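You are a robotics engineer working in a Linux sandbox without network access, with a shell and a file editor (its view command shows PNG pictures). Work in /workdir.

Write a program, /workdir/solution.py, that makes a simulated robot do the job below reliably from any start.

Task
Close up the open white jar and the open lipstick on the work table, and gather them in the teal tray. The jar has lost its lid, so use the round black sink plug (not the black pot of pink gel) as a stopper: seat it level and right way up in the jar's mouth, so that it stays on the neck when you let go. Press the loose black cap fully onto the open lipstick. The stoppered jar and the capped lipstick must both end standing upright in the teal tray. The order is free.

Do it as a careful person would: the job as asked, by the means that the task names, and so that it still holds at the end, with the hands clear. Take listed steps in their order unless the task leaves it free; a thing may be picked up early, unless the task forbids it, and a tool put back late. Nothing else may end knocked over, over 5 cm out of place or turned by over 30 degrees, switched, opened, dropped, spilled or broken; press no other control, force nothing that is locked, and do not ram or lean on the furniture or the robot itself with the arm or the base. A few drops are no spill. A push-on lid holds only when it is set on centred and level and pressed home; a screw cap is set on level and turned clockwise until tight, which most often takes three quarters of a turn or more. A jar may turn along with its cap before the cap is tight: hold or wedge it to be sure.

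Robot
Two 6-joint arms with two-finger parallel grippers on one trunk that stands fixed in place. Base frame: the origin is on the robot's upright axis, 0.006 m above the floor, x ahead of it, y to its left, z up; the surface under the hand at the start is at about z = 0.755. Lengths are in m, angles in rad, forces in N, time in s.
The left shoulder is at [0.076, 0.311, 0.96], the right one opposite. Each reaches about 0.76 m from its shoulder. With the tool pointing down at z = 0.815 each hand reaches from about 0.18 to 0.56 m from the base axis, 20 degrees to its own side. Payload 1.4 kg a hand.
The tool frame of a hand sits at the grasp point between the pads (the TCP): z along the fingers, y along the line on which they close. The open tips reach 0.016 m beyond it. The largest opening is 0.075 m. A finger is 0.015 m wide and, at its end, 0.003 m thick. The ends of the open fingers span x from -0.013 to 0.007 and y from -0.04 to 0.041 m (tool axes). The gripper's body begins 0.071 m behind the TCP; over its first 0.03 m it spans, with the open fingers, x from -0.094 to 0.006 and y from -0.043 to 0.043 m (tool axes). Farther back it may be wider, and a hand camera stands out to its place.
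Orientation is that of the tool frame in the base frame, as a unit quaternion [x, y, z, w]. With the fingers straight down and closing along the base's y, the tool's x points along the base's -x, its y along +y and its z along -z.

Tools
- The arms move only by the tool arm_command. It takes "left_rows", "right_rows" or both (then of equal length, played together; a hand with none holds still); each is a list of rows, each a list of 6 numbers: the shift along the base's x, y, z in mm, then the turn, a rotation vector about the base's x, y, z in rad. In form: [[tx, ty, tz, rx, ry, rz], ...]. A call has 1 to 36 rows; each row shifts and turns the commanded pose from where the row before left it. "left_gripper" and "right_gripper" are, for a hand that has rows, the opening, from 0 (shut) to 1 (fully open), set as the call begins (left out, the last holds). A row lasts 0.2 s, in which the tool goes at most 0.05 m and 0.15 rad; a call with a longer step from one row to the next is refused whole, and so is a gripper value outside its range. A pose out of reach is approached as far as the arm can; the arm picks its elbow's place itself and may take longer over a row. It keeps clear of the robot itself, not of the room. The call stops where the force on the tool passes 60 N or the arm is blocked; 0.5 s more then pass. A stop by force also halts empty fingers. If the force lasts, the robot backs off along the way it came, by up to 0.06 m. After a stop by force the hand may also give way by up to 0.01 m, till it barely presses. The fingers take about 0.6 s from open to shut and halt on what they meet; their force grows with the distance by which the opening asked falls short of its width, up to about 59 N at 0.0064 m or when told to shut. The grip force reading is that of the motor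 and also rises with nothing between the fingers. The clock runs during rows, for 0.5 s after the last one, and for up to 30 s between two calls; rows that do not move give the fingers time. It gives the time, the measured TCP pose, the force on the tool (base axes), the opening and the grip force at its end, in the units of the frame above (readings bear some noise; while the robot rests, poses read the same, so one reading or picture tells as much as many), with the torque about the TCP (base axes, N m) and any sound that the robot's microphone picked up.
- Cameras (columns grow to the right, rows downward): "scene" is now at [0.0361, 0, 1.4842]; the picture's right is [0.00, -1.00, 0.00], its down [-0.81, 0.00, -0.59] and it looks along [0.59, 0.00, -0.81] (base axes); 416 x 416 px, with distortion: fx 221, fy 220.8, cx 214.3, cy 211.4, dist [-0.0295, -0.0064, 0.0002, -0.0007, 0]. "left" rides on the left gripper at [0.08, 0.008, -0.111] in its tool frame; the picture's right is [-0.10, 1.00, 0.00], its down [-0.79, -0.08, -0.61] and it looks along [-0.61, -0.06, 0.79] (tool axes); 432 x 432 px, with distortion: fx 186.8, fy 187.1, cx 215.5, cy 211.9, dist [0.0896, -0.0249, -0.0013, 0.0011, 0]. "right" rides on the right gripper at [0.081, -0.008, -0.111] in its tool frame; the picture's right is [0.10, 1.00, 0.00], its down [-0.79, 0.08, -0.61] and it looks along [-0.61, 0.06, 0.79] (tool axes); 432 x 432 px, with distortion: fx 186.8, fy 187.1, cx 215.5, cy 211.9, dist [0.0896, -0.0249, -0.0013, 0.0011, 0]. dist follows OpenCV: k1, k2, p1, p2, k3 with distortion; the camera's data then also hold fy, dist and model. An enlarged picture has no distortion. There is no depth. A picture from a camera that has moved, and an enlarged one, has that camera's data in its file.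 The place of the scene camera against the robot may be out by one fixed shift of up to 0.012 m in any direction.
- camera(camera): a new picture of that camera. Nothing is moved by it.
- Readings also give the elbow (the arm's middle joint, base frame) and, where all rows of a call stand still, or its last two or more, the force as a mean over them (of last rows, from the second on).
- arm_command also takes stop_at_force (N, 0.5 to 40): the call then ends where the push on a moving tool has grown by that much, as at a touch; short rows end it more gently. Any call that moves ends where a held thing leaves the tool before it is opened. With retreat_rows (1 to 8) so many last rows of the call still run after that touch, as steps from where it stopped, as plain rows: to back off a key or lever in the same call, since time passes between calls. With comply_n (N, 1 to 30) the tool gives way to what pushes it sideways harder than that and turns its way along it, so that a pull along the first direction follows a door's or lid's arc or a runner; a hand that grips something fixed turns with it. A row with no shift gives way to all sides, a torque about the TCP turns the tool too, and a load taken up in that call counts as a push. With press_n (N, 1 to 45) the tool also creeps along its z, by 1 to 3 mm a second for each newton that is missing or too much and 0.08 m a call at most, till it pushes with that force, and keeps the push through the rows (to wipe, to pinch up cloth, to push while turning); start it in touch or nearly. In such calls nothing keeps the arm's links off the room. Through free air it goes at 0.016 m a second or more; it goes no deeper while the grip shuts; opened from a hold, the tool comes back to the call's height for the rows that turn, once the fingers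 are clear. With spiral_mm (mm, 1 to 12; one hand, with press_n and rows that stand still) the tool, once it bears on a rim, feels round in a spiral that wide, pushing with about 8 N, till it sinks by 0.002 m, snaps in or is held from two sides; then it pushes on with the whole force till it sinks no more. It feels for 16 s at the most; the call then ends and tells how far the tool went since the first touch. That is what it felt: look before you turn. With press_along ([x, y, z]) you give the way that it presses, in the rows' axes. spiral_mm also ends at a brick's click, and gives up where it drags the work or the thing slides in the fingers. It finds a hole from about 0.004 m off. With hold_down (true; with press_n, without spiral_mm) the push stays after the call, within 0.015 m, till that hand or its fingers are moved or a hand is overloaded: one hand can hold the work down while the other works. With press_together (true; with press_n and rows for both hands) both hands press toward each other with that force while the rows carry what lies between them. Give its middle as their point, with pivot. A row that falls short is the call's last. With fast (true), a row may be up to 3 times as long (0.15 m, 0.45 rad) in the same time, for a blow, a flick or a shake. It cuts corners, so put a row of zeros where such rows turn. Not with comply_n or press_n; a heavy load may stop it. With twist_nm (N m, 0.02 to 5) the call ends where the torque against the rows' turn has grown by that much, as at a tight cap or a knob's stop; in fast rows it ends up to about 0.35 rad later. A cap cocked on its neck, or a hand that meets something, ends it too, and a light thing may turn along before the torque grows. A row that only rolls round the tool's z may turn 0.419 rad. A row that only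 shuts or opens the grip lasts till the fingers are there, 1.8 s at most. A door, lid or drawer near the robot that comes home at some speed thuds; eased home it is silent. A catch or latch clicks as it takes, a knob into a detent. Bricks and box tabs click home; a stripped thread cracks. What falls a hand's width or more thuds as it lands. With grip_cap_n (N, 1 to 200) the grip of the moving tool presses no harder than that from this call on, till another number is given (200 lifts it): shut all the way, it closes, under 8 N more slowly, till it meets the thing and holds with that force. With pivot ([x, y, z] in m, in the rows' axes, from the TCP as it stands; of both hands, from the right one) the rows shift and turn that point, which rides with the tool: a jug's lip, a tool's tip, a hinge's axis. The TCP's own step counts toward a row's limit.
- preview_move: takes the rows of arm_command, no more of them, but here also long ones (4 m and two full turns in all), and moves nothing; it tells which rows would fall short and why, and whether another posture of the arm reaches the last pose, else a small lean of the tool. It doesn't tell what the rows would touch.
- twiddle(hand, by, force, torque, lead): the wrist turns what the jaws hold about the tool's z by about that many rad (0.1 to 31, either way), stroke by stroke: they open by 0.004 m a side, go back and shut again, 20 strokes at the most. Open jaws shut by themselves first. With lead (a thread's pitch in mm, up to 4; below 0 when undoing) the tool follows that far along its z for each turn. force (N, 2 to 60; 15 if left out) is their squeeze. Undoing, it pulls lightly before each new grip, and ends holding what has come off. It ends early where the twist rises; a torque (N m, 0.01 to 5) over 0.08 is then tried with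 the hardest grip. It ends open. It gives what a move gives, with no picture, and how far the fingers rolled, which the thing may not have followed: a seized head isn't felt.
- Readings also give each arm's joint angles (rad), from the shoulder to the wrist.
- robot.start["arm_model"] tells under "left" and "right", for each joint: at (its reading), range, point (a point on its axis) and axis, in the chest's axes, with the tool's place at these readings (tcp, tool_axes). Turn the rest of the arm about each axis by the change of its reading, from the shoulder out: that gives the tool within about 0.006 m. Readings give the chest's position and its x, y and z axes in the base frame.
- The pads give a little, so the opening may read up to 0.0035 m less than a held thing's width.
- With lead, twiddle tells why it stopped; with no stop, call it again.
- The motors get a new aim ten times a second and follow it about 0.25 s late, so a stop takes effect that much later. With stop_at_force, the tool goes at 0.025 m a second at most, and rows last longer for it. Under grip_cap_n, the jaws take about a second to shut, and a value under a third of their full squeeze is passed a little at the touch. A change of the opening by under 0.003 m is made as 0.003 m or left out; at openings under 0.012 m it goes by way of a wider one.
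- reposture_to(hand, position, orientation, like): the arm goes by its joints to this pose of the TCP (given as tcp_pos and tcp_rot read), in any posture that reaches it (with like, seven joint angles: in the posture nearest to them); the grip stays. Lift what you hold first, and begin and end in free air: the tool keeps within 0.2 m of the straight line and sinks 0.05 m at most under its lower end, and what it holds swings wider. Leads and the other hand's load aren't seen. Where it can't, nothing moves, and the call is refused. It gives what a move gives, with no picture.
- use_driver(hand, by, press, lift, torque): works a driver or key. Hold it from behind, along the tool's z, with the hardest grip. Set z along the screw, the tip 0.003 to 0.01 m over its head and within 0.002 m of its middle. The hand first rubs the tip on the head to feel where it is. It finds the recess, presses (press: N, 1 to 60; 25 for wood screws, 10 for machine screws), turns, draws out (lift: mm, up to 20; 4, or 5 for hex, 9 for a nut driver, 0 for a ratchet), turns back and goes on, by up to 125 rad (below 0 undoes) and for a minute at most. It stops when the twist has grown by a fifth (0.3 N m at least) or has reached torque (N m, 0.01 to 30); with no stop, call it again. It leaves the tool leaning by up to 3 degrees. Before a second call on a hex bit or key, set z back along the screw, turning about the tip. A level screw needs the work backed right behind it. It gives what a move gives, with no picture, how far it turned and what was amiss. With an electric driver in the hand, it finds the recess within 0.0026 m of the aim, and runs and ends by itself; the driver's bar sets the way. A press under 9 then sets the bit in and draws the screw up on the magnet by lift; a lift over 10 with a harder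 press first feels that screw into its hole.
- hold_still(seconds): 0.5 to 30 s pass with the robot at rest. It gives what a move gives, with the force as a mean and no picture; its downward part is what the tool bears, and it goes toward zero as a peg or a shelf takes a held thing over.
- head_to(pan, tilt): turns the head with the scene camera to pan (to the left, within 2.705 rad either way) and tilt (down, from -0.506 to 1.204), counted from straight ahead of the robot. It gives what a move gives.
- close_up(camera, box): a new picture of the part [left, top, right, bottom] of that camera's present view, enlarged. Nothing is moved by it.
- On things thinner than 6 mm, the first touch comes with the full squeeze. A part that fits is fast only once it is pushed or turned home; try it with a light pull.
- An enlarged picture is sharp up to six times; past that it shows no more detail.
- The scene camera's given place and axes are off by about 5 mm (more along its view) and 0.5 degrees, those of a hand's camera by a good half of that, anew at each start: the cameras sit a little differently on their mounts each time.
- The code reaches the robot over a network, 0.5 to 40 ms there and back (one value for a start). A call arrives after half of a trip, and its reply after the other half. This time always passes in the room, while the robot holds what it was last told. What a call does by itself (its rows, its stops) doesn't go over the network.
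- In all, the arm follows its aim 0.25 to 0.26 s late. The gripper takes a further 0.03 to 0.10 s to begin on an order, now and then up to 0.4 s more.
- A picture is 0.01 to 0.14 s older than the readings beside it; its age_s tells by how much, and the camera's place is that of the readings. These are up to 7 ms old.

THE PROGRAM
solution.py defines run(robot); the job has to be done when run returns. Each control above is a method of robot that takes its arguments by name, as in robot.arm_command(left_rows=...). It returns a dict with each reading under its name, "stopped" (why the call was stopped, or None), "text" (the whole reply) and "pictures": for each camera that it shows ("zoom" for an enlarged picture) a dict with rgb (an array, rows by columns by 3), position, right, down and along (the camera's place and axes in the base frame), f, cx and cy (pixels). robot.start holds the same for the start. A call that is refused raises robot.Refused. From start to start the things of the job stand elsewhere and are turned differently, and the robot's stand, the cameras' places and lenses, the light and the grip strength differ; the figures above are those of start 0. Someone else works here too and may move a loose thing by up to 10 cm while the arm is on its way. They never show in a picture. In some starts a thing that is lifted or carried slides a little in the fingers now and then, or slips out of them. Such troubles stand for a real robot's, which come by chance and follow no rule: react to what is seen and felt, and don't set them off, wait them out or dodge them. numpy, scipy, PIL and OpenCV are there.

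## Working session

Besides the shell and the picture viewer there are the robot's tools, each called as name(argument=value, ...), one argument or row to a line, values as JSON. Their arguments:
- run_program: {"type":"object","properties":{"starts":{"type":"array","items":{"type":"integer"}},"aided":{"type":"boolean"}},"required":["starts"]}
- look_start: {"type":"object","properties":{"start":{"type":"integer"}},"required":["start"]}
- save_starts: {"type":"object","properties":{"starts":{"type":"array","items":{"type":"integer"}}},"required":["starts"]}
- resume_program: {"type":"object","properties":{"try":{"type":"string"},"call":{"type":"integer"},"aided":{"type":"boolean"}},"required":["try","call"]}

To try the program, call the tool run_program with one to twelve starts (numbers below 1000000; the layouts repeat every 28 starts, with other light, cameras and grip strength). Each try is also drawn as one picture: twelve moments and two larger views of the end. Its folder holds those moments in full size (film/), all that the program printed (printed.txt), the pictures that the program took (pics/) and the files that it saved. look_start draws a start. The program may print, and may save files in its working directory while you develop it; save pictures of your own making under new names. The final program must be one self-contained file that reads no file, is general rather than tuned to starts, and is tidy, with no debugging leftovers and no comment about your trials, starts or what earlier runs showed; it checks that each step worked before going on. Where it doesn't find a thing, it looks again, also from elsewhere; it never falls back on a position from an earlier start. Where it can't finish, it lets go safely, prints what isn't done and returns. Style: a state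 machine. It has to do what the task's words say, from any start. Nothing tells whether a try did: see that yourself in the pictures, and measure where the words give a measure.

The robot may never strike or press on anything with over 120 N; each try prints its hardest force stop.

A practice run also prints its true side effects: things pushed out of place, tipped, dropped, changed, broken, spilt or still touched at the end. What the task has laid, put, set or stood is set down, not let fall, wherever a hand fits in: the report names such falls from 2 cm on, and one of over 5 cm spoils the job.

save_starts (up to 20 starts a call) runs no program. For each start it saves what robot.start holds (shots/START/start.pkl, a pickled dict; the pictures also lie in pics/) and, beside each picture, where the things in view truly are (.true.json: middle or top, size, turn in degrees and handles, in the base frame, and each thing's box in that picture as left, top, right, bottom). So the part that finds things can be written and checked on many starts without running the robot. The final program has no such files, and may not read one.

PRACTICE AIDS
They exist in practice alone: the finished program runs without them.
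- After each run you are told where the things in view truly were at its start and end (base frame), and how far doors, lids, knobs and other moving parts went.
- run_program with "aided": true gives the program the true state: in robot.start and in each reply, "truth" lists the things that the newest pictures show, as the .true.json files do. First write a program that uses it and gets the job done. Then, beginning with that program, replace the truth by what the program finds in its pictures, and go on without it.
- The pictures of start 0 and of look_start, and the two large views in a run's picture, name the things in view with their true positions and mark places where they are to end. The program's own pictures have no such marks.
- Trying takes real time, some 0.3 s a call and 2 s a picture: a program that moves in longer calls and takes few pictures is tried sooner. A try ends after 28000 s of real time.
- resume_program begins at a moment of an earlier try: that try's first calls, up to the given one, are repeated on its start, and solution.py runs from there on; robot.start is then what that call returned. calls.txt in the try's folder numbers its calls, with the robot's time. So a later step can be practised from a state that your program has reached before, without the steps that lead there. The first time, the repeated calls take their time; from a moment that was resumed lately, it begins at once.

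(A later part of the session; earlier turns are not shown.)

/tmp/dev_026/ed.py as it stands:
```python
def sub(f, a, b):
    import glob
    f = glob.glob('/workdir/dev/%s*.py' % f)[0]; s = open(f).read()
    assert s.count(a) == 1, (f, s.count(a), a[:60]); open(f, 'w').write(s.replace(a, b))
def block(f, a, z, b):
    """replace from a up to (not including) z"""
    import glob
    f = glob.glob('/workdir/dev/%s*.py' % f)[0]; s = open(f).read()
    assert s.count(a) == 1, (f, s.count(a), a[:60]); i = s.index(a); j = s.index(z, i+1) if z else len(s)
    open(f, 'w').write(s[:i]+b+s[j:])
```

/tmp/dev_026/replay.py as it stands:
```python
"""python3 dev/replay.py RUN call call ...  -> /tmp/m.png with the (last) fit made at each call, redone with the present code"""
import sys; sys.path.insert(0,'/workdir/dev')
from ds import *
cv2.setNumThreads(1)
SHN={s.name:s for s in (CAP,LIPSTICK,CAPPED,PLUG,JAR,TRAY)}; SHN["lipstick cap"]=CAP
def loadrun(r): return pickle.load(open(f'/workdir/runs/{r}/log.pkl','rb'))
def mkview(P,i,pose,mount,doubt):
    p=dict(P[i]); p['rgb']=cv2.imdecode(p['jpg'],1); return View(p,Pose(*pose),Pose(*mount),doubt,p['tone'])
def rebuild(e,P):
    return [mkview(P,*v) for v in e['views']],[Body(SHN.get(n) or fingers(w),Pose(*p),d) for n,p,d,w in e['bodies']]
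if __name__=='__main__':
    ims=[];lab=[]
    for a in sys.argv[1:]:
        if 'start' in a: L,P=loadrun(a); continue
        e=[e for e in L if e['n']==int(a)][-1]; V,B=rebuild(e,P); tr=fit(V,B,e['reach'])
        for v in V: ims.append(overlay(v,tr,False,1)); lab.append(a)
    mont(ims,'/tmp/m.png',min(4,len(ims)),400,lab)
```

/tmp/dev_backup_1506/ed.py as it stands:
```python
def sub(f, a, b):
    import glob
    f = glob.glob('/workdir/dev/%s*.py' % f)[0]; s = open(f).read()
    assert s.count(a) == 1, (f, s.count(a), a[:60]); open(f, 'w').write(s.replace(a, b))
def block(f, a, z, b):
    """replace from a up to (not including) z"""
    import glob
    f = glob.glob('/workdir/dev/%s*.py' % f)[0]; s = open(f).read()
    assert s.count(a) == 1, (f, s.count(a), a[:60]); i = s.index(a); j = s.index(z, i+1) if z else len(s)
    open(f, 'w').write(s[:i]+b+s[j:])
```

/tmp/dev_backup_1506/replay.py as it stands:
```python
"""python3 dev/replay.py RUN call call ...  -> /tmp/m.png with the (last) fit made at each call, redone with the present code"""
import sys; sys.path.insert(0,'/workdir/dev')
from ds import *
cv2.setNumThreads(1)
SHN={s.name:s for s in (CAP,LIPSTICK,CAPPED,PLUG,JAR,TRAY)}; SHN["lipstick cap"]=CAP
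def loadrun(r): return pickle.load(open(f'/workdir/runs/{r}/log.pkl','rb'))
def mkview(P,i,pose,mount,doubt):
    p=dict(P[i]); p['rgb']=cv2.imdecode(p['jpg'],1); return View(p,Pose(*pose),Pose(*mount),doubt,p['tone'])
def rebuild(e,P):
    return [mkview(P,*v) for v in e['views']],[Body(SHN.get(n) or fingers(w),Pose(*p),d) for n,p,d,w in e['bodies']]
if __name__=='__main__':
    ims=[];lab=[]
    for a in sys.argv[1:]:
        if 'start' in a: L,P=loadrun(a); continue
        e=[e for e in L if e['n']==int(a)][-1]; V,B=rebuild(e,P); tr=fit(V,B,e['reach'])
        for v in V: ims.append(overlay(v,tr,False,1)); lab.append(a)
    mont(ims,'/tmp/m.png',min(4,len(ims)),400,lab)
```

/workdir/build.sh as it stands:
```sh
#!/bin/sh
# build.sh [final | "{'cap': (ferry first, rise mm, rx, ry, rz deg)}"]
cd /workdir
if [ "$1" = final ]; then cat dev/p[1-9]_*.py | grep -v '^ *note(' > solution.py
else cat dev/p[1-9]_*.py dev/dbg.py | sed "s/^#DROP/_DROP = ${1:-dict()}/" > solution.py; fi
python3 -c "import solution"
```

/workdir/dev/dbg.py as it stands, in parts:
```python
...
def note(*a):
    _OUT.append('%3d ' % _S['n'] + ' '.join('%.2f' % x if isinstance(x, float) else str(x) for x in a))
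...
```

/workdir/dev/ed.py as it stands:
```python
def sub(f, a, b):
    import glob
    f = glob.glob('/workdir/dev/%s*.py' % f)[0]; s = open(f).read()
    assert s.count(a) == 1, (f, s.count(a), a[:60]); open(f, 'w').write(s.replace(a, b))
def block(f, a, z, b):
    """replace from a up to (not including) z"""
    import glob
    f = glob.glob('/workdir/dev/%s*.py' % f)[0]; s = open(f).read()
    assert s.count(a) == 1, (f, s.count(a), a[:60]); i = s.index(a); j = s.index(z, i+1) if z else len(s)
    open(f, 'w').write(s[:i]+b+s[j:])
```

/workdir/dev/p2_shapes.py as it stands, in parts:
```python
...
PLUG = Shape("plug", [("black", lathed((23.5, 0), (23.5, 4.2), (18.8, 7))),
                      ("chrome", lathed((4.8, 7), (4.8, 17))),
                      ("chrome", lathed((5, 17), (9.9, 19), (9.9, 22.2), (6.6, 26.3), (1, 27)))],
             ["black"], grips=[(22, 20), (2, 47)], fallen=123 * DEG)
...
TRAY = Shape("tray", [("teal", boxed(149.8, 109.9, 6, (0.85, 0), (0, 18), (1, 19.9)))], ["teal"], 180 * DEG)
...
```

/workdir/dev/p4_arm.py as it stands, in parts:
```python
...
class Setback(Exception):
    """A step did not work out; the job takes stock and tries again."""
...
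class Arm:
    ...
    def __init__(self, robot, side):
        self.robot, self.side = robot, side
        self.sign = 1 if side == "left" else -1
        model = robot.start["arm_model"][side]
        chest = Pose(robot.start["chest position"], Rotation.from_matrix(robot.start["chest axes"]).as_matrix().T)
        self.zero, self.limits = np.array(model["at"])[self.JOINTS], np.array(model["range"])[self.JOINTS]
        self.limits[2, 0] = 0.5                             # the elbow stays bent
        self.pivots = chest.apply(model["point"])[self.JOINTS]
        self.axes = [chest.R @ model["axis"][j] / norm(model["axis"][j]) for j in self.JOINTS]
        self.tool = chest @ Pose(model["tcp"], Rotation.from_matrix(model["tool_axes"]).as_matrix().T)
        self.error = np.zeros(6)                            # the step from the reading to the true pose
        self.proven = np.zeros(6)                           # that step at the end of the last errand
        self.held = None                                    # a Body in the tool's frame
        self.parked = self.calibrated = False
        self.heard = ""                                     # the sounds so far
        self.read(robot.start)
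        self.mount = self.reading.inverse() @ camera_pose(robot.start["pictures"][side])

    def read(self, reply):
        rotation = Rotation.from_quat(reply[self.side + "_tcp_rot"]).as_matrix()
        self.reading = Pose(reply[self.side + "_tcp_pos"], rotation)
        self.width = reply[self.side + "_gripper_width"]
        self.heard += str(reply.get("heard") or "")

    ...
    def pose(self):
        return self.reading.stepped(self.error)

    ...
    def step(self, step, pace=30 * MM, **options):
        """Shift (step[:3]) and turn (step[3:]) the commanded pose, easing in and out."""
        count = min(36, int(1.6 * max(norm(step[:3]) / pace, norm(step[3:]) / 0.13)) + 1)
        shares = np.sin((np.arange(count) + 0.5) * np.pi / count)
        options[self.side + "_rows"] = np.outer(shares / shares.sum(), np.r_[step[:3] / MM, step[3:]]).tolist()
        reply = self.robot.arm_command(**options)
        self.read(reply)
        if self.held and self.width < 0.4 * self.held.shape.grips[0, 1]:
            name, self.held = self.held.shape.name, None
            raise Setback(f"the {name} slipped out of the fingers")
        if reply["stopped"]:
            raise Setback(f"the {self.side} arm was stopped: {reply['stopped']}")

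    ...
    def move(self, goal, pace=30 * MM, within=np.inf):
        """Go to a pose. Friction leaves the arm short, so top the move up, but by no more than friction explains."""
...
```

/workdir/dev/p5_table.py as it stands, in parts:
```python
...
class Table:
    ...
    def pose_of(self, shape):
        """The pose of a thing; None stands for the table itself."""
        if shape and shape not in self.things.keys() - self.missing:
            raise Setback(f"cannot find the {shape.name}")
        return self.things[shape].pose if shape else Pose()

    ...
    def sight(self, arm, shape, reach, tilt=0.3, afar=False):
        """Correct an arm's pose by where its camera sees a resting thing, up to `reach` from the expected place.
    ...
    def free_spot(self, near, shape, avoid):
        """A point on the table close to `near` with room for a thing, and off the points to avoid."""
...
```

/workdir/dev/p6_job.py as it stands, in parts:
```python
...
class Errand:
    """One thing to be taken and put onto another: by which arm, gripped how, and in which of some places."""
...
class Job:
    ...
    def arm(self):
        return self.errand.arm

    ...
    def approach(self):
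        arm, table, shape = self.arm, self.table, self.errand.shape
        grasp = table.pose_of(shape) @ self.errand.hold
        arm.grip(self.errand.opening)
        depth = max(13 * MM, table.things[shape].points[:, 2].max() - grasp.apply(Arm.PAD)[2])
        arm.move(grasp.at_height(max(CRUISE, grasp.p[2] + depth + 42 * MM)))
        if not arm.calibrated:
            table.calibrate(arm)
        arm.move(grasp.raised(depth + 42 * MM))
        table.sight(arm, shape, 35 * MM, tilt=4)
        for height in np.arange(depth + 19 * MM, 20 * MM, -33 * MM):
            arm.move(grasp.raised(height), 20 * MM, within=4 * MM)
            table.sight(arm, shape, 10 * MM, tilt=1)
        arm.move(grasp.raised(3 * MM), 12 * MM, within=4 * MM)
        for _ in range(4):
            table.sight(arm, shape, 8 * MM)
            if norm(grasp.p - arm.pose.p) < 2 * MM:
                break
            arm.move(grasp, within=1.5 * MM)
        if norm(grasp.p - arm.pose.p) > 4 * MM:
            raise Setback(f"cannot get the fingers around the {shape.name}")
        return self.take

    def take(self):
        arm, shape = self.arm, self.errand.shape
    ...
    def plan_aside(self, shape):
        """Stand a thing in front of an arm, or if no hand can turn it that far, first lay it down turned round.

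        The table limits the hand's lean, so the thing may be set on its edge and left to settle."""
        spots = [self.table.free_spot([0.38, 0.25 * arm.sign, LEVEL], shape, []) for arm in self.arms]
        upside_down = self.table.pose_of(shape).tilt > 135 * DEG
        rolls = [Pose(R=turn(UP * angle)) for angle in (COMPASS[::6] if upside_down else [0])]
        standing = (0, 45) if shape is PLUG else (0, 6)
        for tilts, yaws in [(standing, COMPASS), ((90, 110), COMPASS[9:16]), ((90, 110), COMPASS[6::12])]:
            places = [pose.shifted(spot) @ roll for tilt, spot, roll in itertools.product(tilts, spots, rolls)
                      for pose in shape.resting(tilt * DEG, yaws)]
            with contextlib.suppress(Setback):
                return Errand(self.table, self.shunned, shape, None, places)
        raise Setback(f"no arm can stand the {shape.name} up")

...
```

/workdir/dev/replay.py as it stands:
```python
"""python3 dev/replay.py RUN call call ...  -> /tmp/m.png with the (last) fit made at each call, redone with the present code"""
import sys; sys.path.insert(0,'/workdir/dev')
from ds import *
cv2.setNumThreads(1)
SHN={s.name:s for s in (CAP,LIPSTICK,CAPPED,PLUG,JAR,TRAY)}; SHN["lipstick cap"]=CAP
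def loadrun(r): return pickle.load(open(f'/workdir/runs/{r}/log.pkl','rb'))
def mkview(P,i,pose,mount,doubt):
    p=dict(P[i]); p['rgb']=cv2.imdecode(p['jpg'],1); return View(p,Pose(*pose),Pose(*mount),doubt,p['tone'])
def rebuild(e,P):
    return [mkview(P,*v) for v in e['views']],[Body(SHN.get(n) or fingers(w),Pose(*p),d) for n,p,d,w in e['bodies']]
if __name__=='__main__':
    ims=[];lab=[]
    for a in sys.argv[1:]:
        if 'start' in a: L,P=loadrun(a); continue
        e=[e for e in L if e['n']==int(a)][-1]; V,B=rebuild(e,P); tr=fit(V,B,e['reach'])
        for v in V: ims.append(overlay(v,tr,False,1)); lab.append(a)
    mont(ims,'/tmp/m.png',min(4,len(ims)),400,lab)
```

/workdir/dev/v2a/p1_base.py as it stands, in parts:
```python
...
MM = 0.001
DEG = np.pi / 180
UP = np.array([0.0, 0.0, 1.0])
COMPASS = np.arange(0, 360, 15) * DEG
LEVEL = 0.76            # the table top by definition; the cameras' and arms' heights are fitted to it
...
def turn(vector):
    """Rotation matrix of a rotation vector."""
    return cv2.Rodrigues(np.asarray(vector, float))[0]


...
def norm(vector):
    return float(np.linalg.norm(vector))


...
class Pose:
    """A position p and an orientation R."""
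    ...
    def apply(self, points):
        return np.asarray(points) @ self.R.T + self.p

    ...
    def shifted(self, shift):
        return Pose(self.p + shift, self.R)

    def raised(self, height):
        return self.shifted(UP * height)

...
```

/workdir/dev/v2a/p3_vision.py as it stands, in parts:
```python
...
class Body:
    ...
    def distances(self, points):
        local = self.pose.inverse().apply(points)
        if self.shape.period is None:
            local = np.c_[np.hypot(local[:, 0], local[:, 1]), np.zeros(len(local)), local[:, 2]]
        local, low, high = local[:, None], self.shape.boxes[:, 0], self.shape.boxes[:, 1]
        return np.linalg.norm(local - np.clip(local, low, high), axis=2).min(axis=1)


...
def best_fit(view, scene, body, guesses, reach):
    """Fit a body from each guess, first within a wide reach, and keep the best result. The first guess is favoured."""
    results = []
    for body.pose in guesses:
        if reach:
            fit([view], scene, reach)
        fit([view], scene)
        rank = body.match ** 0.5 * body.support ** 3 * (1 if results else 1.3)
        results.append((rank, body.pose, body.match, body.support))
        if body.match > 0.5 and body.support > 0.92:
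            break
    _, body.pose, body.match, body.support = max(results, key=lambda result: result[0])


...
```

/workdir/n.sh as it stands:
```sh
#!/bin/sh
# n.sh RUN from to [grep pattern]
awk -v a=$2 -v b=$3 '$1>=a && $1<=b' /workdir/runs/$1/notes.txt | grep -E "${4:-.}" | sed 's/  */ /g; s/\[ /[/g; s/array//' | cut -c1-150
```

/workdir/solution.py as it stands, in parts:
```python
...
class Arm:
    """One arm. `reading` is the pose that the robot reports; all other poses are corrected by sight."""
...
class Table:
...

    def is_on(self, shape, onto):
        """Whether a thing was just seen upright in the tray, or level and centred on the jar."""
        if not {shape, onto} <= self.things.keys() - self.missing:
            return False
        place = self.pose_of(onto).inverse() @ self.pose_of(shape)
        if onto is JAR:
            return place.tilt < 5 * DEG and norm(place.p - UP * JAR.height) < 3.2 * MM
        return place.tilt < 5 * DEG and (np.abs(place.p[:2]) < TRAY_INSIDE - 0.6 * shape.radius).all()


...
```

```bash
cd /workdir && ./n.sh 050_start1127 276 420 "ERRAND|sight|load|confirm plug" | cut -c1-120 | head -32
```

```text
283 confirm plug m0.49 s0.33 None
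289 confirm plug m0.70 s0.84 (([383.3, -289. , 782. ]), 57, 123)
290 confirm plug m0.70 s0.83 (([383.3, -289. , 782. ]), 57, 123)
290 ERRAND plug to table90 right [(57, 6, 58), (90, 39, 23)]
294 sight right plug m0.93 s0.99 err [2.3 3.5 2.5 -3.2 0.8 0.3] d [-1.5 3.5 -0.1 -1.7 1.9 2.2]
296 sight right plug m0.94 s1.00 err [2.5 3.6 2.1 -3.3 1. 0.4] d [0.2 0.1 -0.4 -0.1 0.2 0.1]
298 sight right plug m0.93 s1.00 err [2.5 1.9 2.3 -3.3 1. 0.4] d [-0. -1.8 0.2 0. -0. 0. ]
300 sight right plug m0.92 s1.00 err [2.4 1.1 2.3 -3.3 1. 0.3] d [-0.1 -0.7 -0. 0. -0. -0.2]
308 load plug m0.96 s1.00 w 45.50 d [0.1 -0.4 -0.1 0.2 0.2 0.2] tilt 122.86
312 load plug m0.96 s1.00 w 45.50 d [-0.1 0. 0.1 -0. 0.1 0. ] tilt 121.91
318 load plug m0.82 s1.00 w 45.50 d [0. -0. 0. 0.1 -0.2 0.1] tilt 90.33
340 confirm plug m0.65 s0.65 (([373.7, -248.2, 782. ]), 91, 123)
342 ERRAND plug to table45 right [(91, -36, 4), (15, 42, 9)]
346 sight right plug m0.88 s0.88 err [9.1 5. 4.7 -3.1 0.4 -1.4] d [5.2 5. 2.1 -1.6 1.5 0.6]
348 sight right plug m0.91 s0.89 err [7.6 5.1 4.9 -3.1 0.4 -1.3] d [-1.4 0.1 0.2 -0. 0. 0. ]
350 sight right plug m0.92 s0.91 err [6.3 4.2 4.9 -3.2 0.4 -1.2] d [-1.3 -0.8 -0. -0. -0. 0.1]
355 sight right plug m0.93 s0.94 err [5.7 3.5 4.5 -3.2 0.4 -1.2] d [-0.6 -0.7 -0.4 -0. 0. -0. ]
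359 sight right plug m0.93 s0.93 err [6.1 3. 4.6 -3.2 0.4 -1.4] d [0.4 -0.5 0.1 -0. -0. -0.2]
365 load plug m0.85 s0.97 w 45.70 d [-0.8 -0.3 0.9 -0. 0.5 0. ] tilt 123.07
368 load plug m0.94 s0.91 w 45.70 d [-0.3 0. 0.4 0. 0.2 0. ] tilt 122.92
374 load plug m0.88 s0.95 w 45.50 d [0.4 -0. -0.6 -0. -0.3 -0.1] tilt 43.80
400 confirm plug m0.26 s0.13 None
401 confirm plug m0.49 s0.29 None
407 confirm plug m0.77 s0.74 (([341.7, -247. , 782. ]), -48, 123)
408 confirm plug m0.77 s0.64 (([341.9, -247. , 782. ]), -29, 123)
409 confirm plug m0.93 s0.94 (([352.7, -255.9, 760. ]), 0, 0)
410 confirm plug m0.93 s0.94 (([352.7, -255.9, 760. ]), 0, 0)
410 ERRAND plug to jar right [(0, 22, 61), (51, 22, 40)]
414 sight right plug m0.63 s0.98 err [1.1 1.4 2.2 -1.3 -1. -1.9] d [-2.7 1.4 -0.4 0.2 0.1 -0. ]
416 sight right plug m0.76 s0.97 err [1.9 2.1 2.1 -1.1 -0.8 -1.9] d [0.8 0.7 -0.1 0.2 0.1 -0. ]
418 sight right plug m0.82 s0.89 err [3.1 2.2 2.3 -1.1 -0.8 -1.9] d [1.1 0. 0.2 -0. 0.1 0. ]
```

```bash
cd /workdir && export OMP_NUM_THREADS=1; python3 dev/replay.py 050_start1124 346 354 371 379; ./n.sh 050_start1124 343 358 true | wc -l
```

```text
6
```

View /tmp/m.png

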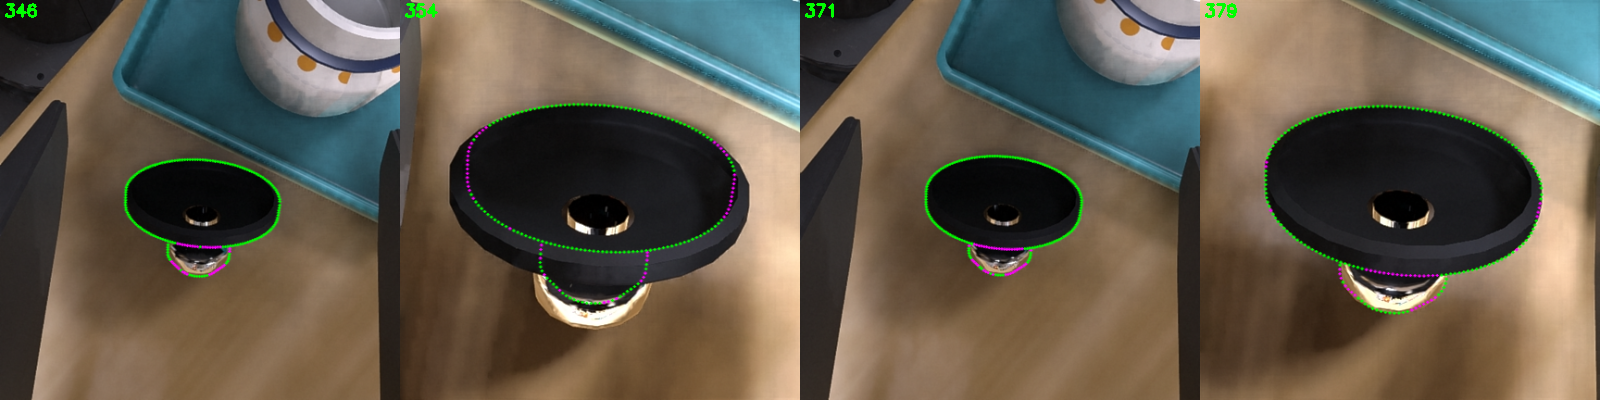

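```bash
cd /workdir && cat > /tmp/e4.py <<'E'
import sys; sys.path.insert(0,'/workdir/dev')
from ed import *
sub('p3', '''    results = []
    for body.pose in guesses:''', '''    results = []
    weight = 1.5 if body.shape is PLUG else 0.5     # of the colours; the plug's hollow underside has misleading edges
    for body.pose in guesses:''')
sub('p3', 'body.match ** 0.5 * body.support ** 3', 'body.match ** weight * body.support ** 3')
sub('p4', '''        self.held = None                                    # a Body''', '''        self.lead = np.zeros(3)                             # how far the command has run ahead of the reading
        self.held = None                                    # a Body''')
sub('p4', '''        reply = self.robot.arm_command(**options)
        self.read(reply)
''', '''        command = self.reading.p + self.lead + step[:3]
        reply = self.robot.arm_command(**options)
        self.read(reply)
        self.lead = command - self.reading.p
''')
block('p6', '''        table.sight(arm, shape, 35 * MM, tilt=4)
''', '''        if norm(grasp.p - arm.pose.p) > 4 * MM:''', '''        table.sight(arm, shape, 35 * MM, tilt=4)
        unhindered = arm.lead
        for height in np.arange(depth + 19 * MM, 20 * MM, -33 * MM):
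            arm.move(grasp.raised(height), 20 * MM, within=4 * MM)
            table.sight(arm, shape, 10 * MM, tilt=1)
        arm.move(grasp.raised(3 * MM), 12 * MM, within=4 * MM)
        for _ in range(4):
            note('lead', (arm.lead - unhindered) * 1000, norm(arm.lead - unhindered) * 1000)
            if norm(arm.lead - unhindered) > 2 * arm.PLAY:
                raise Setback("something is in the hand's way")
            table.sight(arm, shape, 8 * MM)
            if norm(grasp.p - arm.pose.p) < 2 * MM:
                break
            arm.move(grasp, within=1.5 * MM)
''')
block('p6', '''        """Stand a thing in front of an arm, or''', '''            places = [pose.shifted(spot)''', '''        """Stand a thing in front of an arm. If it lies at the tray or points the wrong way, first lay it down there.

        The table limits the hand's lean, so the thing may be set on its edge and left to settle."""
        table, start = self.table, self.table.pose_of(shape)
        spots = [table.free_spot([0.38, 0.25 * arm.sign, LEVEL], shape, []) for arm in self.arms]
        rolls = [Pose(R=turn(UP * angle)) for angle in (COMPASS[::6] if start.tilt > 135 * DEG else [0])]
        ways = [((90, 110), COMPASS[9:16]), ((90, 110), COMPASS[6::12])]
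        if not start.lying or table.things[TRAY].distances([start.apply(shape.middle)])[0] > 60 * MM:
            ways.insert(0, ((0, 45 if shape is PLUG else 6), COMPASS))
        for tilts, yaws in ways:
''')
sub('p6', 'return Errand(self.table, self.shunned, shape, None, places)', 'return Errand(table, self.shunned, shape, None, places)')
E
python3 /tmp/e4.py; grep -n "things\[TRAY\]" dev/p[56]_*.py
```

```text
dev/p5_table.py:133:            if TRAY in self.things and self.things[TRAY].distances([body.middle])[0] < body.shape.height / 2:
dev/p6_job.py:401:        if not start.lying or table.things[TRAY].distances([start.apply(shape.middle)])[0] > 60 * MM:
```

```bash
cd /workdir && cat > /tmp/e5.py <<'E'
import sys; sys.path.insert(0,'/workdir/dev')
from ed import *
sub('p5', 'if TRAY in self.things and self.things[TRAY].distances([body.middle])[0] < body.shape.height / 2:', 'if self.at_tray(body.middle, body.shape.height / 2):')
sub('p6', 'if not start.lying or table.things[TRAY].distances([start.apply(shape.middle)])[0] > 60 * MM:', 'if not (start.lying and table.at_tray(start.apply(shape.middle), 60 * MM)):')
sub('p5', '''    def is_on(self, shape, onto):''', '''    def at_tray(self, point, distance):
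        """Whether a point is within some distance of the tray's wall."""
        return TRAY in self.things and self.things[TRAY].distances([point])[0] < distance

    def is_on(self, shape, onto):''')
E
python3 /tmp/e5.py; ./build.sh final; awk 'length>120' solution.py; ./build.sh "{'capped lipstick': (1, -10, -40, 0, 0)}"
```

```text
(no output)
```

run_program(
  starts=[1117,1111,1102],
  aided=true,
)

```text
start 1117: the program ran to its end; ended at 606 s after 493 calls; force stops 0; side effects: tray lipstick tipped; tray lipstick on the floor; tray lipstick/cap on the floor; tray lipstick was dropped, not set down; picture: runs/051_start1117/film.png
truly, at the start (base frame, m): lipstick middle [0.44, 0.139, 0.787], turned 2.0 degrees; nail remover jar middle [0.506, -0.12, 0.794], turned 112.0 degrees; teal sorting tray top [0.367, -0.05, 0.758], turned -92.0 degrees; plug middle [0.445, -0.227, 0.768], turned 95.0 degrees; sorting tray middle [0.367, -0.05, 0.764], turned -92.0 degrees; settled polish bottle middle [0.608, -0.168, 0.791], turned -96.0 degrees; settled polish bottle middle [0.603, -0.218, 0.791], turned -96.0 degrees; lipstick cap middle [0.485, 0.105, 0.776], turned 84.0 degrees; settled polish bottle middle [0.598, -0.268, 0.791], turned -96.0 degrees; filled resin mould middle [0.627, -0.08, 0.761], turned 92.0 degrees; used tip bar middle [0.619, 0.041, 0.763], turned 90.0 degrees; painted tip bar middle [0.642, 0.27, 0.763], turned 78.0 degrees; badge blank middle [0.594, -0.403, 0.758], turned -96.0 degrees
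truly, at the end (base frame, m): lipstick middle [1.001, 0.886, 0.004], turned -139.0 degrees; nail remover jar middle [0.369, -0.076, 0.798], turned 130.0 degrees; teal sorting tray top [0.368, -0.05, 0.758], turned -92.0 degrees; plug middle [0.369, -0.076, 0.852], turned 123.0 degrees; badge blank middle [0.587, -0.478, 0.758], turned -96.0 degrees; badge blank middle [0.594, -0.403, 0.758], turned -96.0 degrees
truly, parts that move: electric nail file switch slides from 0 (shut) to 12 (open) mm: 0 at the start, 0 to 0 on the way, 0 at the end; remover tin lid turns from 0 (shut) to 105 (open) degrees: -0 at the start, -0 to -0 on the way, -0 at the end
[150] carry: the capped lipstick slipped out of the fingers
[380] choose: cannot find the capped lipstick
[408] choose: cannot find the capped lipstick
[436] choose: cannot find the capped lipstick
[465] choose: cannot find the capped lipstick
[493] not done: the capped lipstick is not upright in the tray
cpu 301 {'lip': (1001, 886, 4, -139, 90), 'jar': (369, -76, 798, 130, 0), 'plug': (369, -76, 852, 123, 0), 'tray': (368, -50, 764, -92, 0), 'cap': (367, -11, 854, 46, 45)}

start 1111: the program ran to its end; ended at 646 s after 679 calls; force stops 0; side effects: tray lipstick tipped; tray lipstick was dropped, not set down; picture: runs/051_start1111/film.png
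truly, at the start (base frame, m): lipstick middle [0.449, 0.192, 0.784], turned -68.0 degrees; nail remover jar middle [0.482, -0.065, 0.791], turned 4.0 degrees; teal sorting tray top [0.335, 0.06, 0.754], turned -95.0 degrees; plug middle [0.314, -0.181, 0.764], turned -164.0 degrees; sorting tray middle [0.335, 0.06, 0.761], turned -95.0 degrees; painted tip bar middle [0.514, 0.389, 0.76], turned 90.0 degrees; lipstick cap middle [0.394, 0.195, 0.773], turned 96.0 degrees; settled polish bottle middle [0.57, -0.047, 0.788], turned -84.0 degrees; settled polish bottle middle [0.576, -0.097, 0.788], turned -84.0 degrees; settled polish bottle middle [0.581, -0.147, 0.788], turned -84.0 degrees; painted tip bar middle [0.558, 0.394, 0.76], turned 93.0 degrees; filled resin mould middle [0.571, 0.043, 0.758], turned 104.0 degrees; bare tip bar middle [0.526, 0.275, 0.76], turned 96.0 degrees; used tip bar middle [0.538, 0.16, 0.76], turned 102.0 degrees; badge blank middle [0.597, -0.205, 0.755], turned -84.0 degrees; gel pot middle [0.615, 0.43, 0.762], turned 96.0 degrees
truly, at the end (base frame, m): lipstick middle [-0.04, 0.229, 0.056], turned -60.0 degrees; nail remover jar middle [0.331, 0.036, 0.795], turned 32.0 degrees; teal sorting tray top [0.334, 0.06, 0.754], turned -95.0 degrees; plug middle [0.33, 0.035, 0.848], turned -138.0 degrees; painted tip bar middle [0.514, 0.389, 0.76], turned 90.0 degrees; painted tip bar middle [0.558, 0.394, 0.76], turned 93.0 degrees; bare tip bar middle [0.526, 0.275, 0.76], turned 96.0 degrees
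truly, parts that move: electric nail file switch slides from 0 (shut) to 12 (open) mm: 0 at the start, 0 to 0 on the way, 0 at the end; gel lamp start button slides from 0 (shut) to 2 (open) mm: -0 at the start, -0 to -0 on the way, -0 at the end; remover tin lid turns from 0 (shut) to 105 (open) degrees: -0 at the start, -0 to -0 on the way, -0 at the end
[372] carry: the capped lipstick slipped out of the fingers
[566] choose: cannot find the capped lipstick
[594] choose: cannot find the capped lipstick
[622] choose: cannot find the capped lipstick
[651] choose: cannot find the capped lipstick
[679] not done: the capped lipstick is not upright in the tray
cpu 312 {'lip': (-40, 229, 56, -60, 90), 'jar': (331, 36, 795, 32, 0), 'plug': (330, 35, 848, -138, 0), 'tray': (334, 60, 761, -95, 0), 'cap': (336, 95, 845, 55, 41)}

start 1102: the program ran to its end; ended at 611 s after 547 calls; force stops 0; side effects: tray lipstick tipped; tray lipstick was dropped, not set down; picture: runs/051_start1102/film.png
truly, at the start (base frame, m): lipstick middle [0.498, 0.168, 0.796], turned -41.0 degrees; nail remover jar middle [0.508, -0.102, 0.803], turned -97.0 degrees; teal sorting tray top [0.374, -0.019, 0.767], turned 124.0 degrees; plug middle [0.34, -0.168, 0.777], turned -127.0 degrees; sorting tray middle [0.374, -0.019, 0.773], turned 124.0 degrees; settled polish bottle middle [0.605, -0.136, 0.8], turned -91.0 degrees; settled polish bottle middle [0.604, -0.186, 0.8], turned -91.0 degrees; settled polish bottle middle [0.604, -0.236, 0.8], turned -91.0 degrees; lipstick cap middle [0.458, 0.126, 0.785], turned 89.0 degrees; filled resin mould middle [0.616, -0.046, 0.77], turned 97.0 degrees; painted tip bar middle [0.599, 0.304, 0.772], turned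 83.0 degrees; used tip bar middle [0.597, 0.074, 0.772], turned 95.0 degrees
truly, at the end (base frame, m): lipstick middle [0.057, 0.206, 0.056], turned -138.0 degrees; nail remover jar middle [0.376, -0.026, 0.807], turned -51.0 degrees; teal sorting tray top [0.36, -0.006, 0.767], turned 129.0 degrees; plug middle [0.376, -0.027, 0.861], turned -87.0 degrees; badge blank middle [0.612, -0.446, 0.767], turned -91.0 degrees; badge blank middle [0.613, -0.371, 0.767], turned -91.0 degrees; silver ring middle [0.611, -0.546, 0.767], turned 89.0 degrees
truly, parts that move: electric nail file switch slides from 0 (shut) to 12 (open) mm: 0 at the start, 0 to 0 on the way, 0 at the end; remover tin lid turns from 0 (shut) to 105 (open) degrees: -0 at the start, -0 to -0 on the way, -0 at the end
[162] carry: the capped lipstick slipped out of the fingers
[222] carry: the right arm was stopped: stopped in row 7 (right hand): the held thing left the tool; the commanded pose is now the measured one
[457] choose: cannot find the capped lipstick
[487] choose: cannot find the capped lipstick
[517] choose: cannot find the capped lipstick
[547] not done: the capped lipstick is not upright in the tray
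cpu 280 {'lip': (57, 206, 56, -138, 90), 'jar': (376, -26, 807, -51, 0), 'plug': (376, -27, 861, -87, 0), 'tray': (360, -6, 773, 129, 0), 'cap': (353, 13, 858, 52, 38)}
```

```bash
cd /workdir; ./n.sh 051_start1102 212 275 | grep -v "confirm" | cut -c1-125 | head -60; grep -h " lead " runs/051_*/notes.txt | awk '{printf "%s ", $NF}'
```

```text
212 == take over 171.50
218 true jar 508 -101 805 y-97 t0
219 true jar 506 -102 817 y-97 t0
220 load jar m0.82 s0.94 w 54.80 d [0.2 0.3 0.2 0.1 0.2 0.1] tilt 0.55
220 == lift over 176.60
221 true jar 506 -102 844 y-97 t0
222 true jar 448 -64 806 y-105 t7 | tray 360 -6 773 y129 t0
222 HEARD None STOP stopped in row 7 (right hand): the held thing left the tool; the commanded pose is now the measured one 0
222 carry FAILED jar m0.82 s0.94
222 PRINT carry: the right arm was stopped: stopped in row 7 (right hand): the held thing left the tool; the commanded pose i
222 == recover over 179.80
226 true jar 447 -64 807 y-105 t7 | tray 359 -6 773 y129 t0
227 true jar 447 -64 809 y-105 t7
228 true jar 448 -64 871 y-105 t7
229 load jar m0.58 s0.96 w 44.20 d [9.8 -6.6 48.6 4.9 -2.7 -1.8] tilt 7.01
230 true jar 448 -64 896 y-105 t7
231 true jar 509 -96 904 y-107 t1
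234 load jar m0.54 s0.94 w 44.20 d [-0.1 0.1 0.1 -0.1 -0. -0.2] tilt 1.50
236 true jar 505 -100 853 y-107 t0
236 lower [1.4 -0.1 -49.3] off 0.10 lag 0.00 tilt 0.30 0.00
237 true jar 511 -97 840 y-107 t0
237 lower [-4. -2.8 -35.9] off 0.13 lag 3.82 tilt 0.32 0.00
238 true jar 506 -99 824 y-107 t1
238 lower [0.4 -0.1 -20.4] off 0.06 lag 0.00 tilt 0.30 0.00
239 true jar 506 -100 821 y-107 t1
239 lower [1. 0. -17.9] off 0.08 lag 0.00 tilt 0.30 0.00
240 true jar 505 -100 821 y-107 t1
240 lower [1.1 0.1 -16.5] off 0.09 lag 0.60 tilt 0.30 0.00
241 true jar 505 -100 819 y-107 t1
241 lower [1.7 0.1 -15.1] off 0.11 lag 1.27 tilt 0.56 0.00
242 lower [1.6 -0. -15.1] off 0.10 lag 3.20 tilt 0.51 0.00
243 true jar 503 -101 813 y-107 t2
243 lower [4.4 1.7 -8.8] off 0.21 lag 0.00 tilt 1.44 0.00
244 true jar 504 -101 813 y-107 t2
244 lower [3.6 1.4 -8.9] off 0.18 lag 2.14 tilt 1.22 0.00
245 true jar 504 -101 812 y-107 t2
245 lower [3.5 1.3 -8.6] off 0.17 lag 3.84 tilt 1.22 0.00
246 lower [3.5 1.5 -7.7] off 0.18 lag 4.94 tilt 1.20 0.00
247 true jar 502 -102 808 y-107 t2
247 lower [5.6 2.2 -3.6] off 0.24 lag 2.85 tilt 1.77 0.00
248 true jar 503 -101 807 y-107 t2
248 lower [5.1 1.6 -3.1] off 0.21 lag 4.27 tilt 1.67 0.00
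249 true jar 501 -102 804 y-107 t2
249 lower [7.2 2.7 0. ] off 0.26 lag 3.18 tilt 2.24 0.00
250 lower [6.7 2.6 0.2] off 0.24 lag 5.01 tilt 2.14 0.00
251 == put_aside over 201.40
252 true jar 499 -102 803 y-107 t0
254 == let_go over 205.50
274 sight left tray m0.92 s0.92 err [-18.9 -6.1 -9.7 -0.7 2.2 1.2] d [2.5 0.7 -4. -1.5 0.3 1.4]
1.41 4.17 1.89 1.86 1.69 2.00 4.65 4.68 0.80 8.88 1.14 3.68 2.45 2.79 2.65 7.22 7.53 13.75 2.61 4.35 1.42 12.70 13.02 
```

```bash
cd /workdir
./build.sh "{'capped lipstick': (1, -30, 0, 28, 0)}"; grep -n "^_DROP" solution.py
```

```text
1610:_DROP = {}
1611:_DROP = {'capped lipstick': (1, -30, 0, 28, 0)}
```

run_program(
  starts=[1117,1120,1124,1127],
  aided=true,
)

```text
start 1117: the program ran to its end; ended at 419 s after 585 calls; force stops 0; side effects: none; picture: runs/052_start1117/film.png
truly, at the start (base frame, m): lipstick middle [0.44, 0.139, 0.787], turned 2.0 degrees; nail remover jar middle [0.506, -0.12, 0.794], turned 112.0 degrees; teal sorting tray top [0.367, -0.05, 0.758], turned -92.0 degrees; plug middle [0.445, -0.227, 0.768], turned 95.0 degrees; sorting tray middle [0.367, -0.05, 0.764], turned -92.0 degrees; settled polish bottle middle [0.608, -0.168, 0.791], turned -96.0 degrees; settled polish bottle middle [0.603, -0.218, 0.791], turned -96.0 degrees; lipstick cap middle [0.485, 0.105, 0.776], turned 84.0 degrees; settled polish bottle middle [0.598, -0.268, 0.791], turned -96.0 degrees; filled resin mould middle [0.627, -0.08, 0.761], turned 92.0 degrees; used tip bar middle [0.619, 0.041, 0.763], turned 90.0 degrees; painted tip bar middle [0.642, 0.27, 0.763], turned 78.0 degrees; badge blank middle [0.594, -0.403, 0.758], turned -96.0 degrees
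truly, at the end (base frame, m): lipstick middle [0.366, -0.006, 0.791], turned 135.0 degrees; nail remover jar middle [0.368, -0.075, 0.798], turned 124.0 degrees; teal sorting tray top [0.369, -0.049, 0.758], turned -91.0 degrees; plug middle [0.368, -0.075, 0.852], turned 139.0 degrees; badge blank middle [0.587, -0.478, 0.758], turned -96.0 degrees; badge blank middle [0.594, -0.403, 0.758], turned -96.0 degrees
truly, parts that move: electric nail file switch slides from 0 (shut) to 12 (open) mm: 0 at the start, 0 to 0 on the way, 0 at the end; remover tin lid turns from 0 (shut) to 105 (open) degrees: -0 at the start, -0 to -0 on the way, -0 at the end
[281] carry: the capped lipstick slipped out of the fingers
[585] done
cpu 35 {'lip': (366, -6, 791, 135, 0), 'jar': (368, -75, 798, 124, 0), 'plug': (368, -75, 852, 139, 0), 'tray': (369, -49, 764, -91, 0), 'cap': (366, -6, 811, -135, 0)}

start 1120: the program ran to its end; ended at 349 s after 422 calls; force stops 0; side effects: none; picture: runs/052_start1120/film.png
truly, at the start (base frame, m): lipstick middle [0.433, 0.224, 0.787], turned 86.0 degrees; nail remover jar middle [0.5, -0.078, 0.794], turned 0.0 degrees; teal sorting tray top [0.369, 0.025, 0.758], turned 73.0 degrees; plug middle [0.409, -0.215, 0.768], turned -96.0 degrees; sorting tray middle [0.369, 0.025, 0.764], turned 73.0 degrees; settled polish bottle middle [0.565, -0.151, 0.791], turned -95.0 degrees; settled polish bottle middle [0.569, -0.101, 0.791], turned -95.0 degrees; settled polish bottle middle [0.561, -0.2, 0.791], turned -95.0 degrees; filled resin mould middle [0.586, -0.012, 0.761], turned 93.0 degrees; lipstick cap middle [0.44, 0.17, 0.776], turned 85.0 degrees; badge blank middle [0.561, -0.336, 0.758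], turned -95.0 degrees; remover tin lid middle [0.662, -0.188, 0.779], turned to -0.0 degrees (shut 0.0, open 105.0); used tip bar middle [0.576, 0.109, 0.763], turned 91.0 degrees; polish remover tin middle [0.663, -0.188, 0.764], turned -95.0 degrees; electric nail file switch middle [0.671, -0.039, 0.783], slid to 0.0 (shut 0.0, open 0.012); painted tip bar middle [0.594, 0.339, 0.763], turned 79.0 degrees
truly, at the end (base frame, m): lipstick middle [0.39, 0.078, 0.791], turned 44.0 degrees; nail remover jar middle [0.372, 0.014, 0.798], turned 8.0 degrees; teal sorting tray top [0.378, 0.035, 0.758], turned 74.0 degrees; plug middle [0.371, 0.014, 0.852], turned -67.0 degrees; silver ring middle [0.547, -0.51, 0.758], turned 85.0 degrees; badge blank middle [0.555, -0.411, 0.758], turned -95.0 degrees; silver bangle middle [0.541, -0.585, 0.76], turned 85.0 degrees; badge blank middle [0.561, -0.336, 0.758], turned -95.0 degrees; steel cuff middle [0.535, -0.66, 0.764], turned 85.0 degrees
truly, parts that move: remover tin lid turns from 0 (shut) to 105 (open) degrees: -0 at the start, -0 to -0 on the way, -0 at the end; electric nail file switch slides from 0 (shut) to 12 (open) mm: 0 at the start, 0 to 0 on the way, 0 at the end
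[142] carry: the capped lipstick slipped out of the fingers
[422] done
cpu 28 {'lip': (390, 78, 791, 44, 0), 'jar': (372, 14, 798, 8, 0), 'plug': (371, 14, 852, -67, 0), 'tray': (378, 35, 764, 74, 0), 'cap': (390, 78, 811, 44, 0)}

start 1124: the program ran to its end; ended at 371 s after 473 calls; force stops 0; side effects: none; picture: runs/052_start1124/film.png
truly, at the start (base frame, m): lipstick middle [0.511, 0.036, 0.789], turned -112.0 degrees; nail remover jar middle [0.467, -0.081, 0.796], turned -160.0 degrees; teal sorting tray top [0.31, -0.053, 0.76], turned -80.0 degrees; plug middle [0.434, -0.185, 0.77], turned -45.0 degrees; sorting tray middle [0.31, -0.053, 0.766], turned -80.0 degrees; settled polish bottle middle [0.547, -0.174, 0.793], turned -95.0 degrees; settled polish bottle middle [0.542, -0.224, 0.793], turned -95.0 degrees; settled polish bottle middle [0.551, -0.124, 0.793], turned -95.0 degrees; badge blank middle [0.546, -0.284, 0.76], turned -95.0 degrees; filled resin mould middle [0.57, -0.036, 0.763], turned 93.0 degrees; lipstick cap middle [0.426, 0.149, 0.778], turned 85.0 degrees; badge blank middle [0.539, -0.359, 0.76], turned -95.0 degrees; painted tip bar middle [0.582, 0.315, 0.765], turned 79.0 degrees; remover tin lid middle [0.642, -0.213, 0.781], turned to -0.0 degrees (shut 0.0, open 105.0); polish remover tin middle [0.643, -0.213, 0.766], turned -95.0 degrees; electric nail file switch middle [0.654, -0.063, 0.785], slid to 0.0 (shut 0.0, open 0.012)
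truly, at the end (base frame, m): lipstick middle [0.301, -0.015, 0.793], turned 42.0 degrees; nail remover jar middle [0.316, -0.082, 0.8], turned -132.0 degrees; teal sorting tray top [0.31, -0.057, 0.76], turned -79.0 degrees; plug middle [0.316, -0.081, 0.854], turned -17.0 degrees; silver ring middle [0.523, -0.533, 0.76], turned 85.0 degrees; badge blank middle [0.532, -0.434, 0.76], turned -95.0 degrees; silver bangle middle [0.516, -0.608, 0.762], turned 85.0 degrees; badge blank middle [0.539, -0.359, 0.76], turned -95.0 degrees; steel cuff middle [0.509, -0.683, 0.766], turned 85.0 degrees
truly, parts that move: remover tin lid turns from 0 (shut) to 105 (open) degrees: -0 at the start, -0 to -0 on the way, -0 at the end; electric nail file switch slides from 0 (shut) to 12 (open) mm: 0 at the start, 0 to 0 on the way, 0 at the end
[188] carry: the capped lipstick slipped out of the fingers
[473] done
cpu 30 {'lip': (301, -15, 793, 42, 0), 'jar': (316, -82, 800, -132, 0), 'plug': (316, -81, 854, -17, 0), 'tray': (310, -57, 766, -79, 0), 'cap': (301, -15, 813, -138, 0)}

start 1127: the program ran to its end; ended at 355 s after 456 calls; force stops 0; side effects: none; picture: runs/052_start1127/film.png
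truly, at the start (base frame, m): lipstick middle [0.39, 0.167, 0.79], turned 145.0 degrees; nail remover jar middle [0.526, -0.107, 0.797], turned -90.0 degrees; teal sorting tray top [0.39, 0.007, 0.76], turned 96.0 degrees; plug middle [0.411, -0.204, 0.77], turned 16.0 degrees; sorting tray middle [0.39, 0.007, 0.767], turned 96.0 degrees; settled polish bottle middle [0.602, -0.123, 0.794], turned -86.0 degrees; settled polish bottle middle [0.606, -0.173, 0.794], turned -86.0 degrees; settled polish bottle middle [0.598, -0.073, 0.794], turned -86.0 degrees; badge blank middle [0.62, -0.232, 0.761], turned -86.0 degrees; painted tip bar middle [0.556, 0.365, 0.766], turned 88.0 degrees; lipstick cap middle [0.43, 0.175, 0.779], turned 94.0 degrees; filled resin mould middle [0.602, 0.017, 0.764], turned 102.0 degrees; badge blank middle [0.625, -0.307, 0.761], turned -86.0 degrees; painted tip bar middle [0.601, 0.368, 0.766], turned 91.0 degrees
truly, at the end (base frame, m): lipstick middle [0.394, 0.058, 0.794], turned -38.0 degrees; nail remover jar middle [0.403, -0.011, 0.801], turned -99.0 degrees; teal sorting tray top [0.397, 0.014, 0.76], turned 97.0 degrees; plug middle [0.403, -0.01, 0.854], turned 37.0 degrees; painted tip bar middle [0.556, 0.365, 0.766], turned 88.0 degrees
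truly, parts that move: electric nail file switch slides from 0 (shut) to 12 (open) mm: 0 at the start, 0 to 0 on the way, 0 at the end; remover tin lid turns from 0 (shut) to 105 (open) degrees: -0 at the start, -0 to -0 on the way, -0 at the end
[147] carry: the capped lipstick slipped out of the fingers
[456] done
cpu 29 {'lip': (394, 58, 794, -38, 0), 'jar': (403, -11, 801, -99, 0), 'plug': (403, -10, 854, 37, 0), 'tray': (397, 14, 767, 97, 0), 'cap': (394, 58, 813, -128, 0)}
```

```bash
cd /workdir && grep -h " lead " runs/052_*/notes.txt | awk '{print $NF}' | sort -n | tail -5 | tr '\n' ' '; echo; for r in runs/049_* runs/05[0-2]_*; do printf "%s " ${r#runs/}; awk '/== carry over/ && !a {a=$1} /hop/ && !b {h++} /== thread_cap over/ && !b {b=$1} /force/ && !f {f=$3} END {print "thread calls", b-a, "hops", h+0, "force", f}' $r/notes.txt; done; grep -h "ERRAND capped" runs/052_*/notes.txt | cut -c1-90 | grep table
```

```text
9.80 10.15 11.34 12.62 20.28 
049_start1119 thread calls 60 hops 0 force 18
049_start1120 thread calls 184 hops 2 force 6
049_start1122 thread calls 95 hops 1 force 6
049_start1123 thread calls 72 hops 0 force 18
050_start1122 thread calls 75 hops 0 force 0
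050_start1124 thread calls 140 hops 2 force 15
050_start1125 thread calls 57 hops 0 force 18
050_start1127 thread calls 78 hops 1 force 0
051_start1102 thread calls 66 hops 0 force 12
051_start1111 thread calls 286 hops 3 force 21
051_start1117 thread calls 75 hops 0 force 6
052_start1117 thread calls 191 hops 2 force 9
052_start1120 thread calls 57 hops 0 force 9
052_start1124 thread calls 102 hops 0 force 15
052_start1127 thread calls 69 hops 0 force 6
295 ERRAND capped lipstick to table90 right [(114, 21, -2), (-15, 21, 42)]
354 ERRAND capped lipstick to table6 right [(-17, 39, 14), (-90, -45, 15)]
155 ERRAND capped lipstick to table90 right [(146, -12, 9), (15, -12, 11)]
216 ERRAND capped lipstick to table6 right [(14, 39, 14), (90, -45, 14)]
202 ERRAND capped lipstick to table90 right [(125, 24, -4), (15, 24, 52)]
263 ERRAND capped lipstick to table6 right [(11, 39, 14), (-90, -45, 15)]
158 ERRAND capped lipstick to table90 right [(144, -9, -2), (0, -9, 17)]
217 ERRAND capped lipstick to table6 right [(-2, 39, 14), (-75, -45, 15)]
```

```bash
cd /workdir && grep "ERRAND cap \|post" runs/051_start1111/notes.txt | head -2; ./n.sh 051_start1111 40 330 "lower|hop" | awk '{gsub(/[\[\]]/,""); if ($2=="hop") printf "HOP | "; else printf "%s %s %s | ", $3,$4,$5} END {print ""}' | fold -w 230
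```

```text
 22 ERRAND cap to open lipstick left [(7, 22, 34), (24, 22, 77)]
 22 post [495.  -22.9 910. ] 100
-0.4 0.7 -34.8 | -2.3 1.2 -34.9 | -1.3 1. -31.6 | -2. 1.2 -30.1 | -1.5 1.1 -27.4 | -2.4 1.4 -25.5 | -1.5 1.2 -22.6 | -0.8 0.9 -17.9 | -1.5 1.1 -14.1 | -1.8 1.3 -10.8 | -0.9 0.8 -6.1 | -1.6 -1.1 -5.2 | -1.6 -1.2 -4.6 | -1.4 -1.2 -4
.5 | -1.5 -0.7 -4.2 | -1.5 -0.5 -4.2 | -0.7 1.2 -3.4 | -0.7 1.2 -3.4 | -0.7 1.1 -3.5 | -0.4 0.9 -2.6 | -2.1 1.4 -3. | -2. 1.3 -2.8 | -0.5 0.9 -2.6 | -0.5 0.7 -2.6 | 0.5 0.4 -1.3 | 2.1 0. 0.3 | HOP | 1.3 -0.2 -2.1 | -2.5 -0.3 -4.7 
| -2.4 -0.3 -4.7 | -2. -0.3 -5.2 | -2.1 -0.3 -5.1 | -2. -0.3 -5.1 | -1.3 -0.4 -5. | -1.3 -0.1 -5.1 | -0.9 1.4 -5. | -0.9 1.4 -5.1 | -0.9 1.4 -5.1 | -0.9 1.4 -5.2 | -0.9 1.4 -5.1 | -3. 1.2 -5.3 | -2.3 1.5 -5.1 | -1.6 1. -5. | -1.1 
0.8 -4.5 | 1.2 -1.4 -1.7 | 0. -1.1 -1.3 | -0.8 -0.9 -1.5 | -0.2 -1. 0.3 | -0.3 -1. 0.3 | -0.3 -1. 0.3 | -0.3 -1. 0.4 | HOP | -2.6 -0.1 -5.3 | -3. 0.5 -6.9 | -3. 0.5 -6.9 | -1.8 -0.5 -6.8 | -1.8 -0.5 -6.8 | -1.5 -0.5 -6.7 | -2. 0.9
 -6.8 | -0.9 1. -4.7 | -1.1 1. -4.3 | -0.4 0.9 -2. | -0.5 0.9 -2. | -1.6 1.2 -1.7 | 0.7 0.5 0.1 | 0.6 0.5 0.4 | 0.8 0.7 0.5 | 0.7 0.7 0.5 | HOP | -2.8 1.3 -5.5 | -1.6 1.4 -5.4 | -1.7 1.5 -5.6 | -1.8 1.3 -5.6 | -1.8 1.1 -5.6 | -1.9
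 1. -5.6 | -0.3 -0.6 -5. | -0.9 -0.5 -4.9 | -1. -0.5 -4.9 | -0.4 -0.7 -3.4 | -1.6 -0.3 -2.6 | -1.6 -0.3 -2.6 | -1.6 -0.3 -2.6 | -1.5 0.3 -2.5 | -0.9 0.2 -1.9 | -1.3 0.2 -1.6 | -1.1 0.3 -1.6 | 1. -0.4 1.7 | 0.8 -0.5 1.9 | 
```

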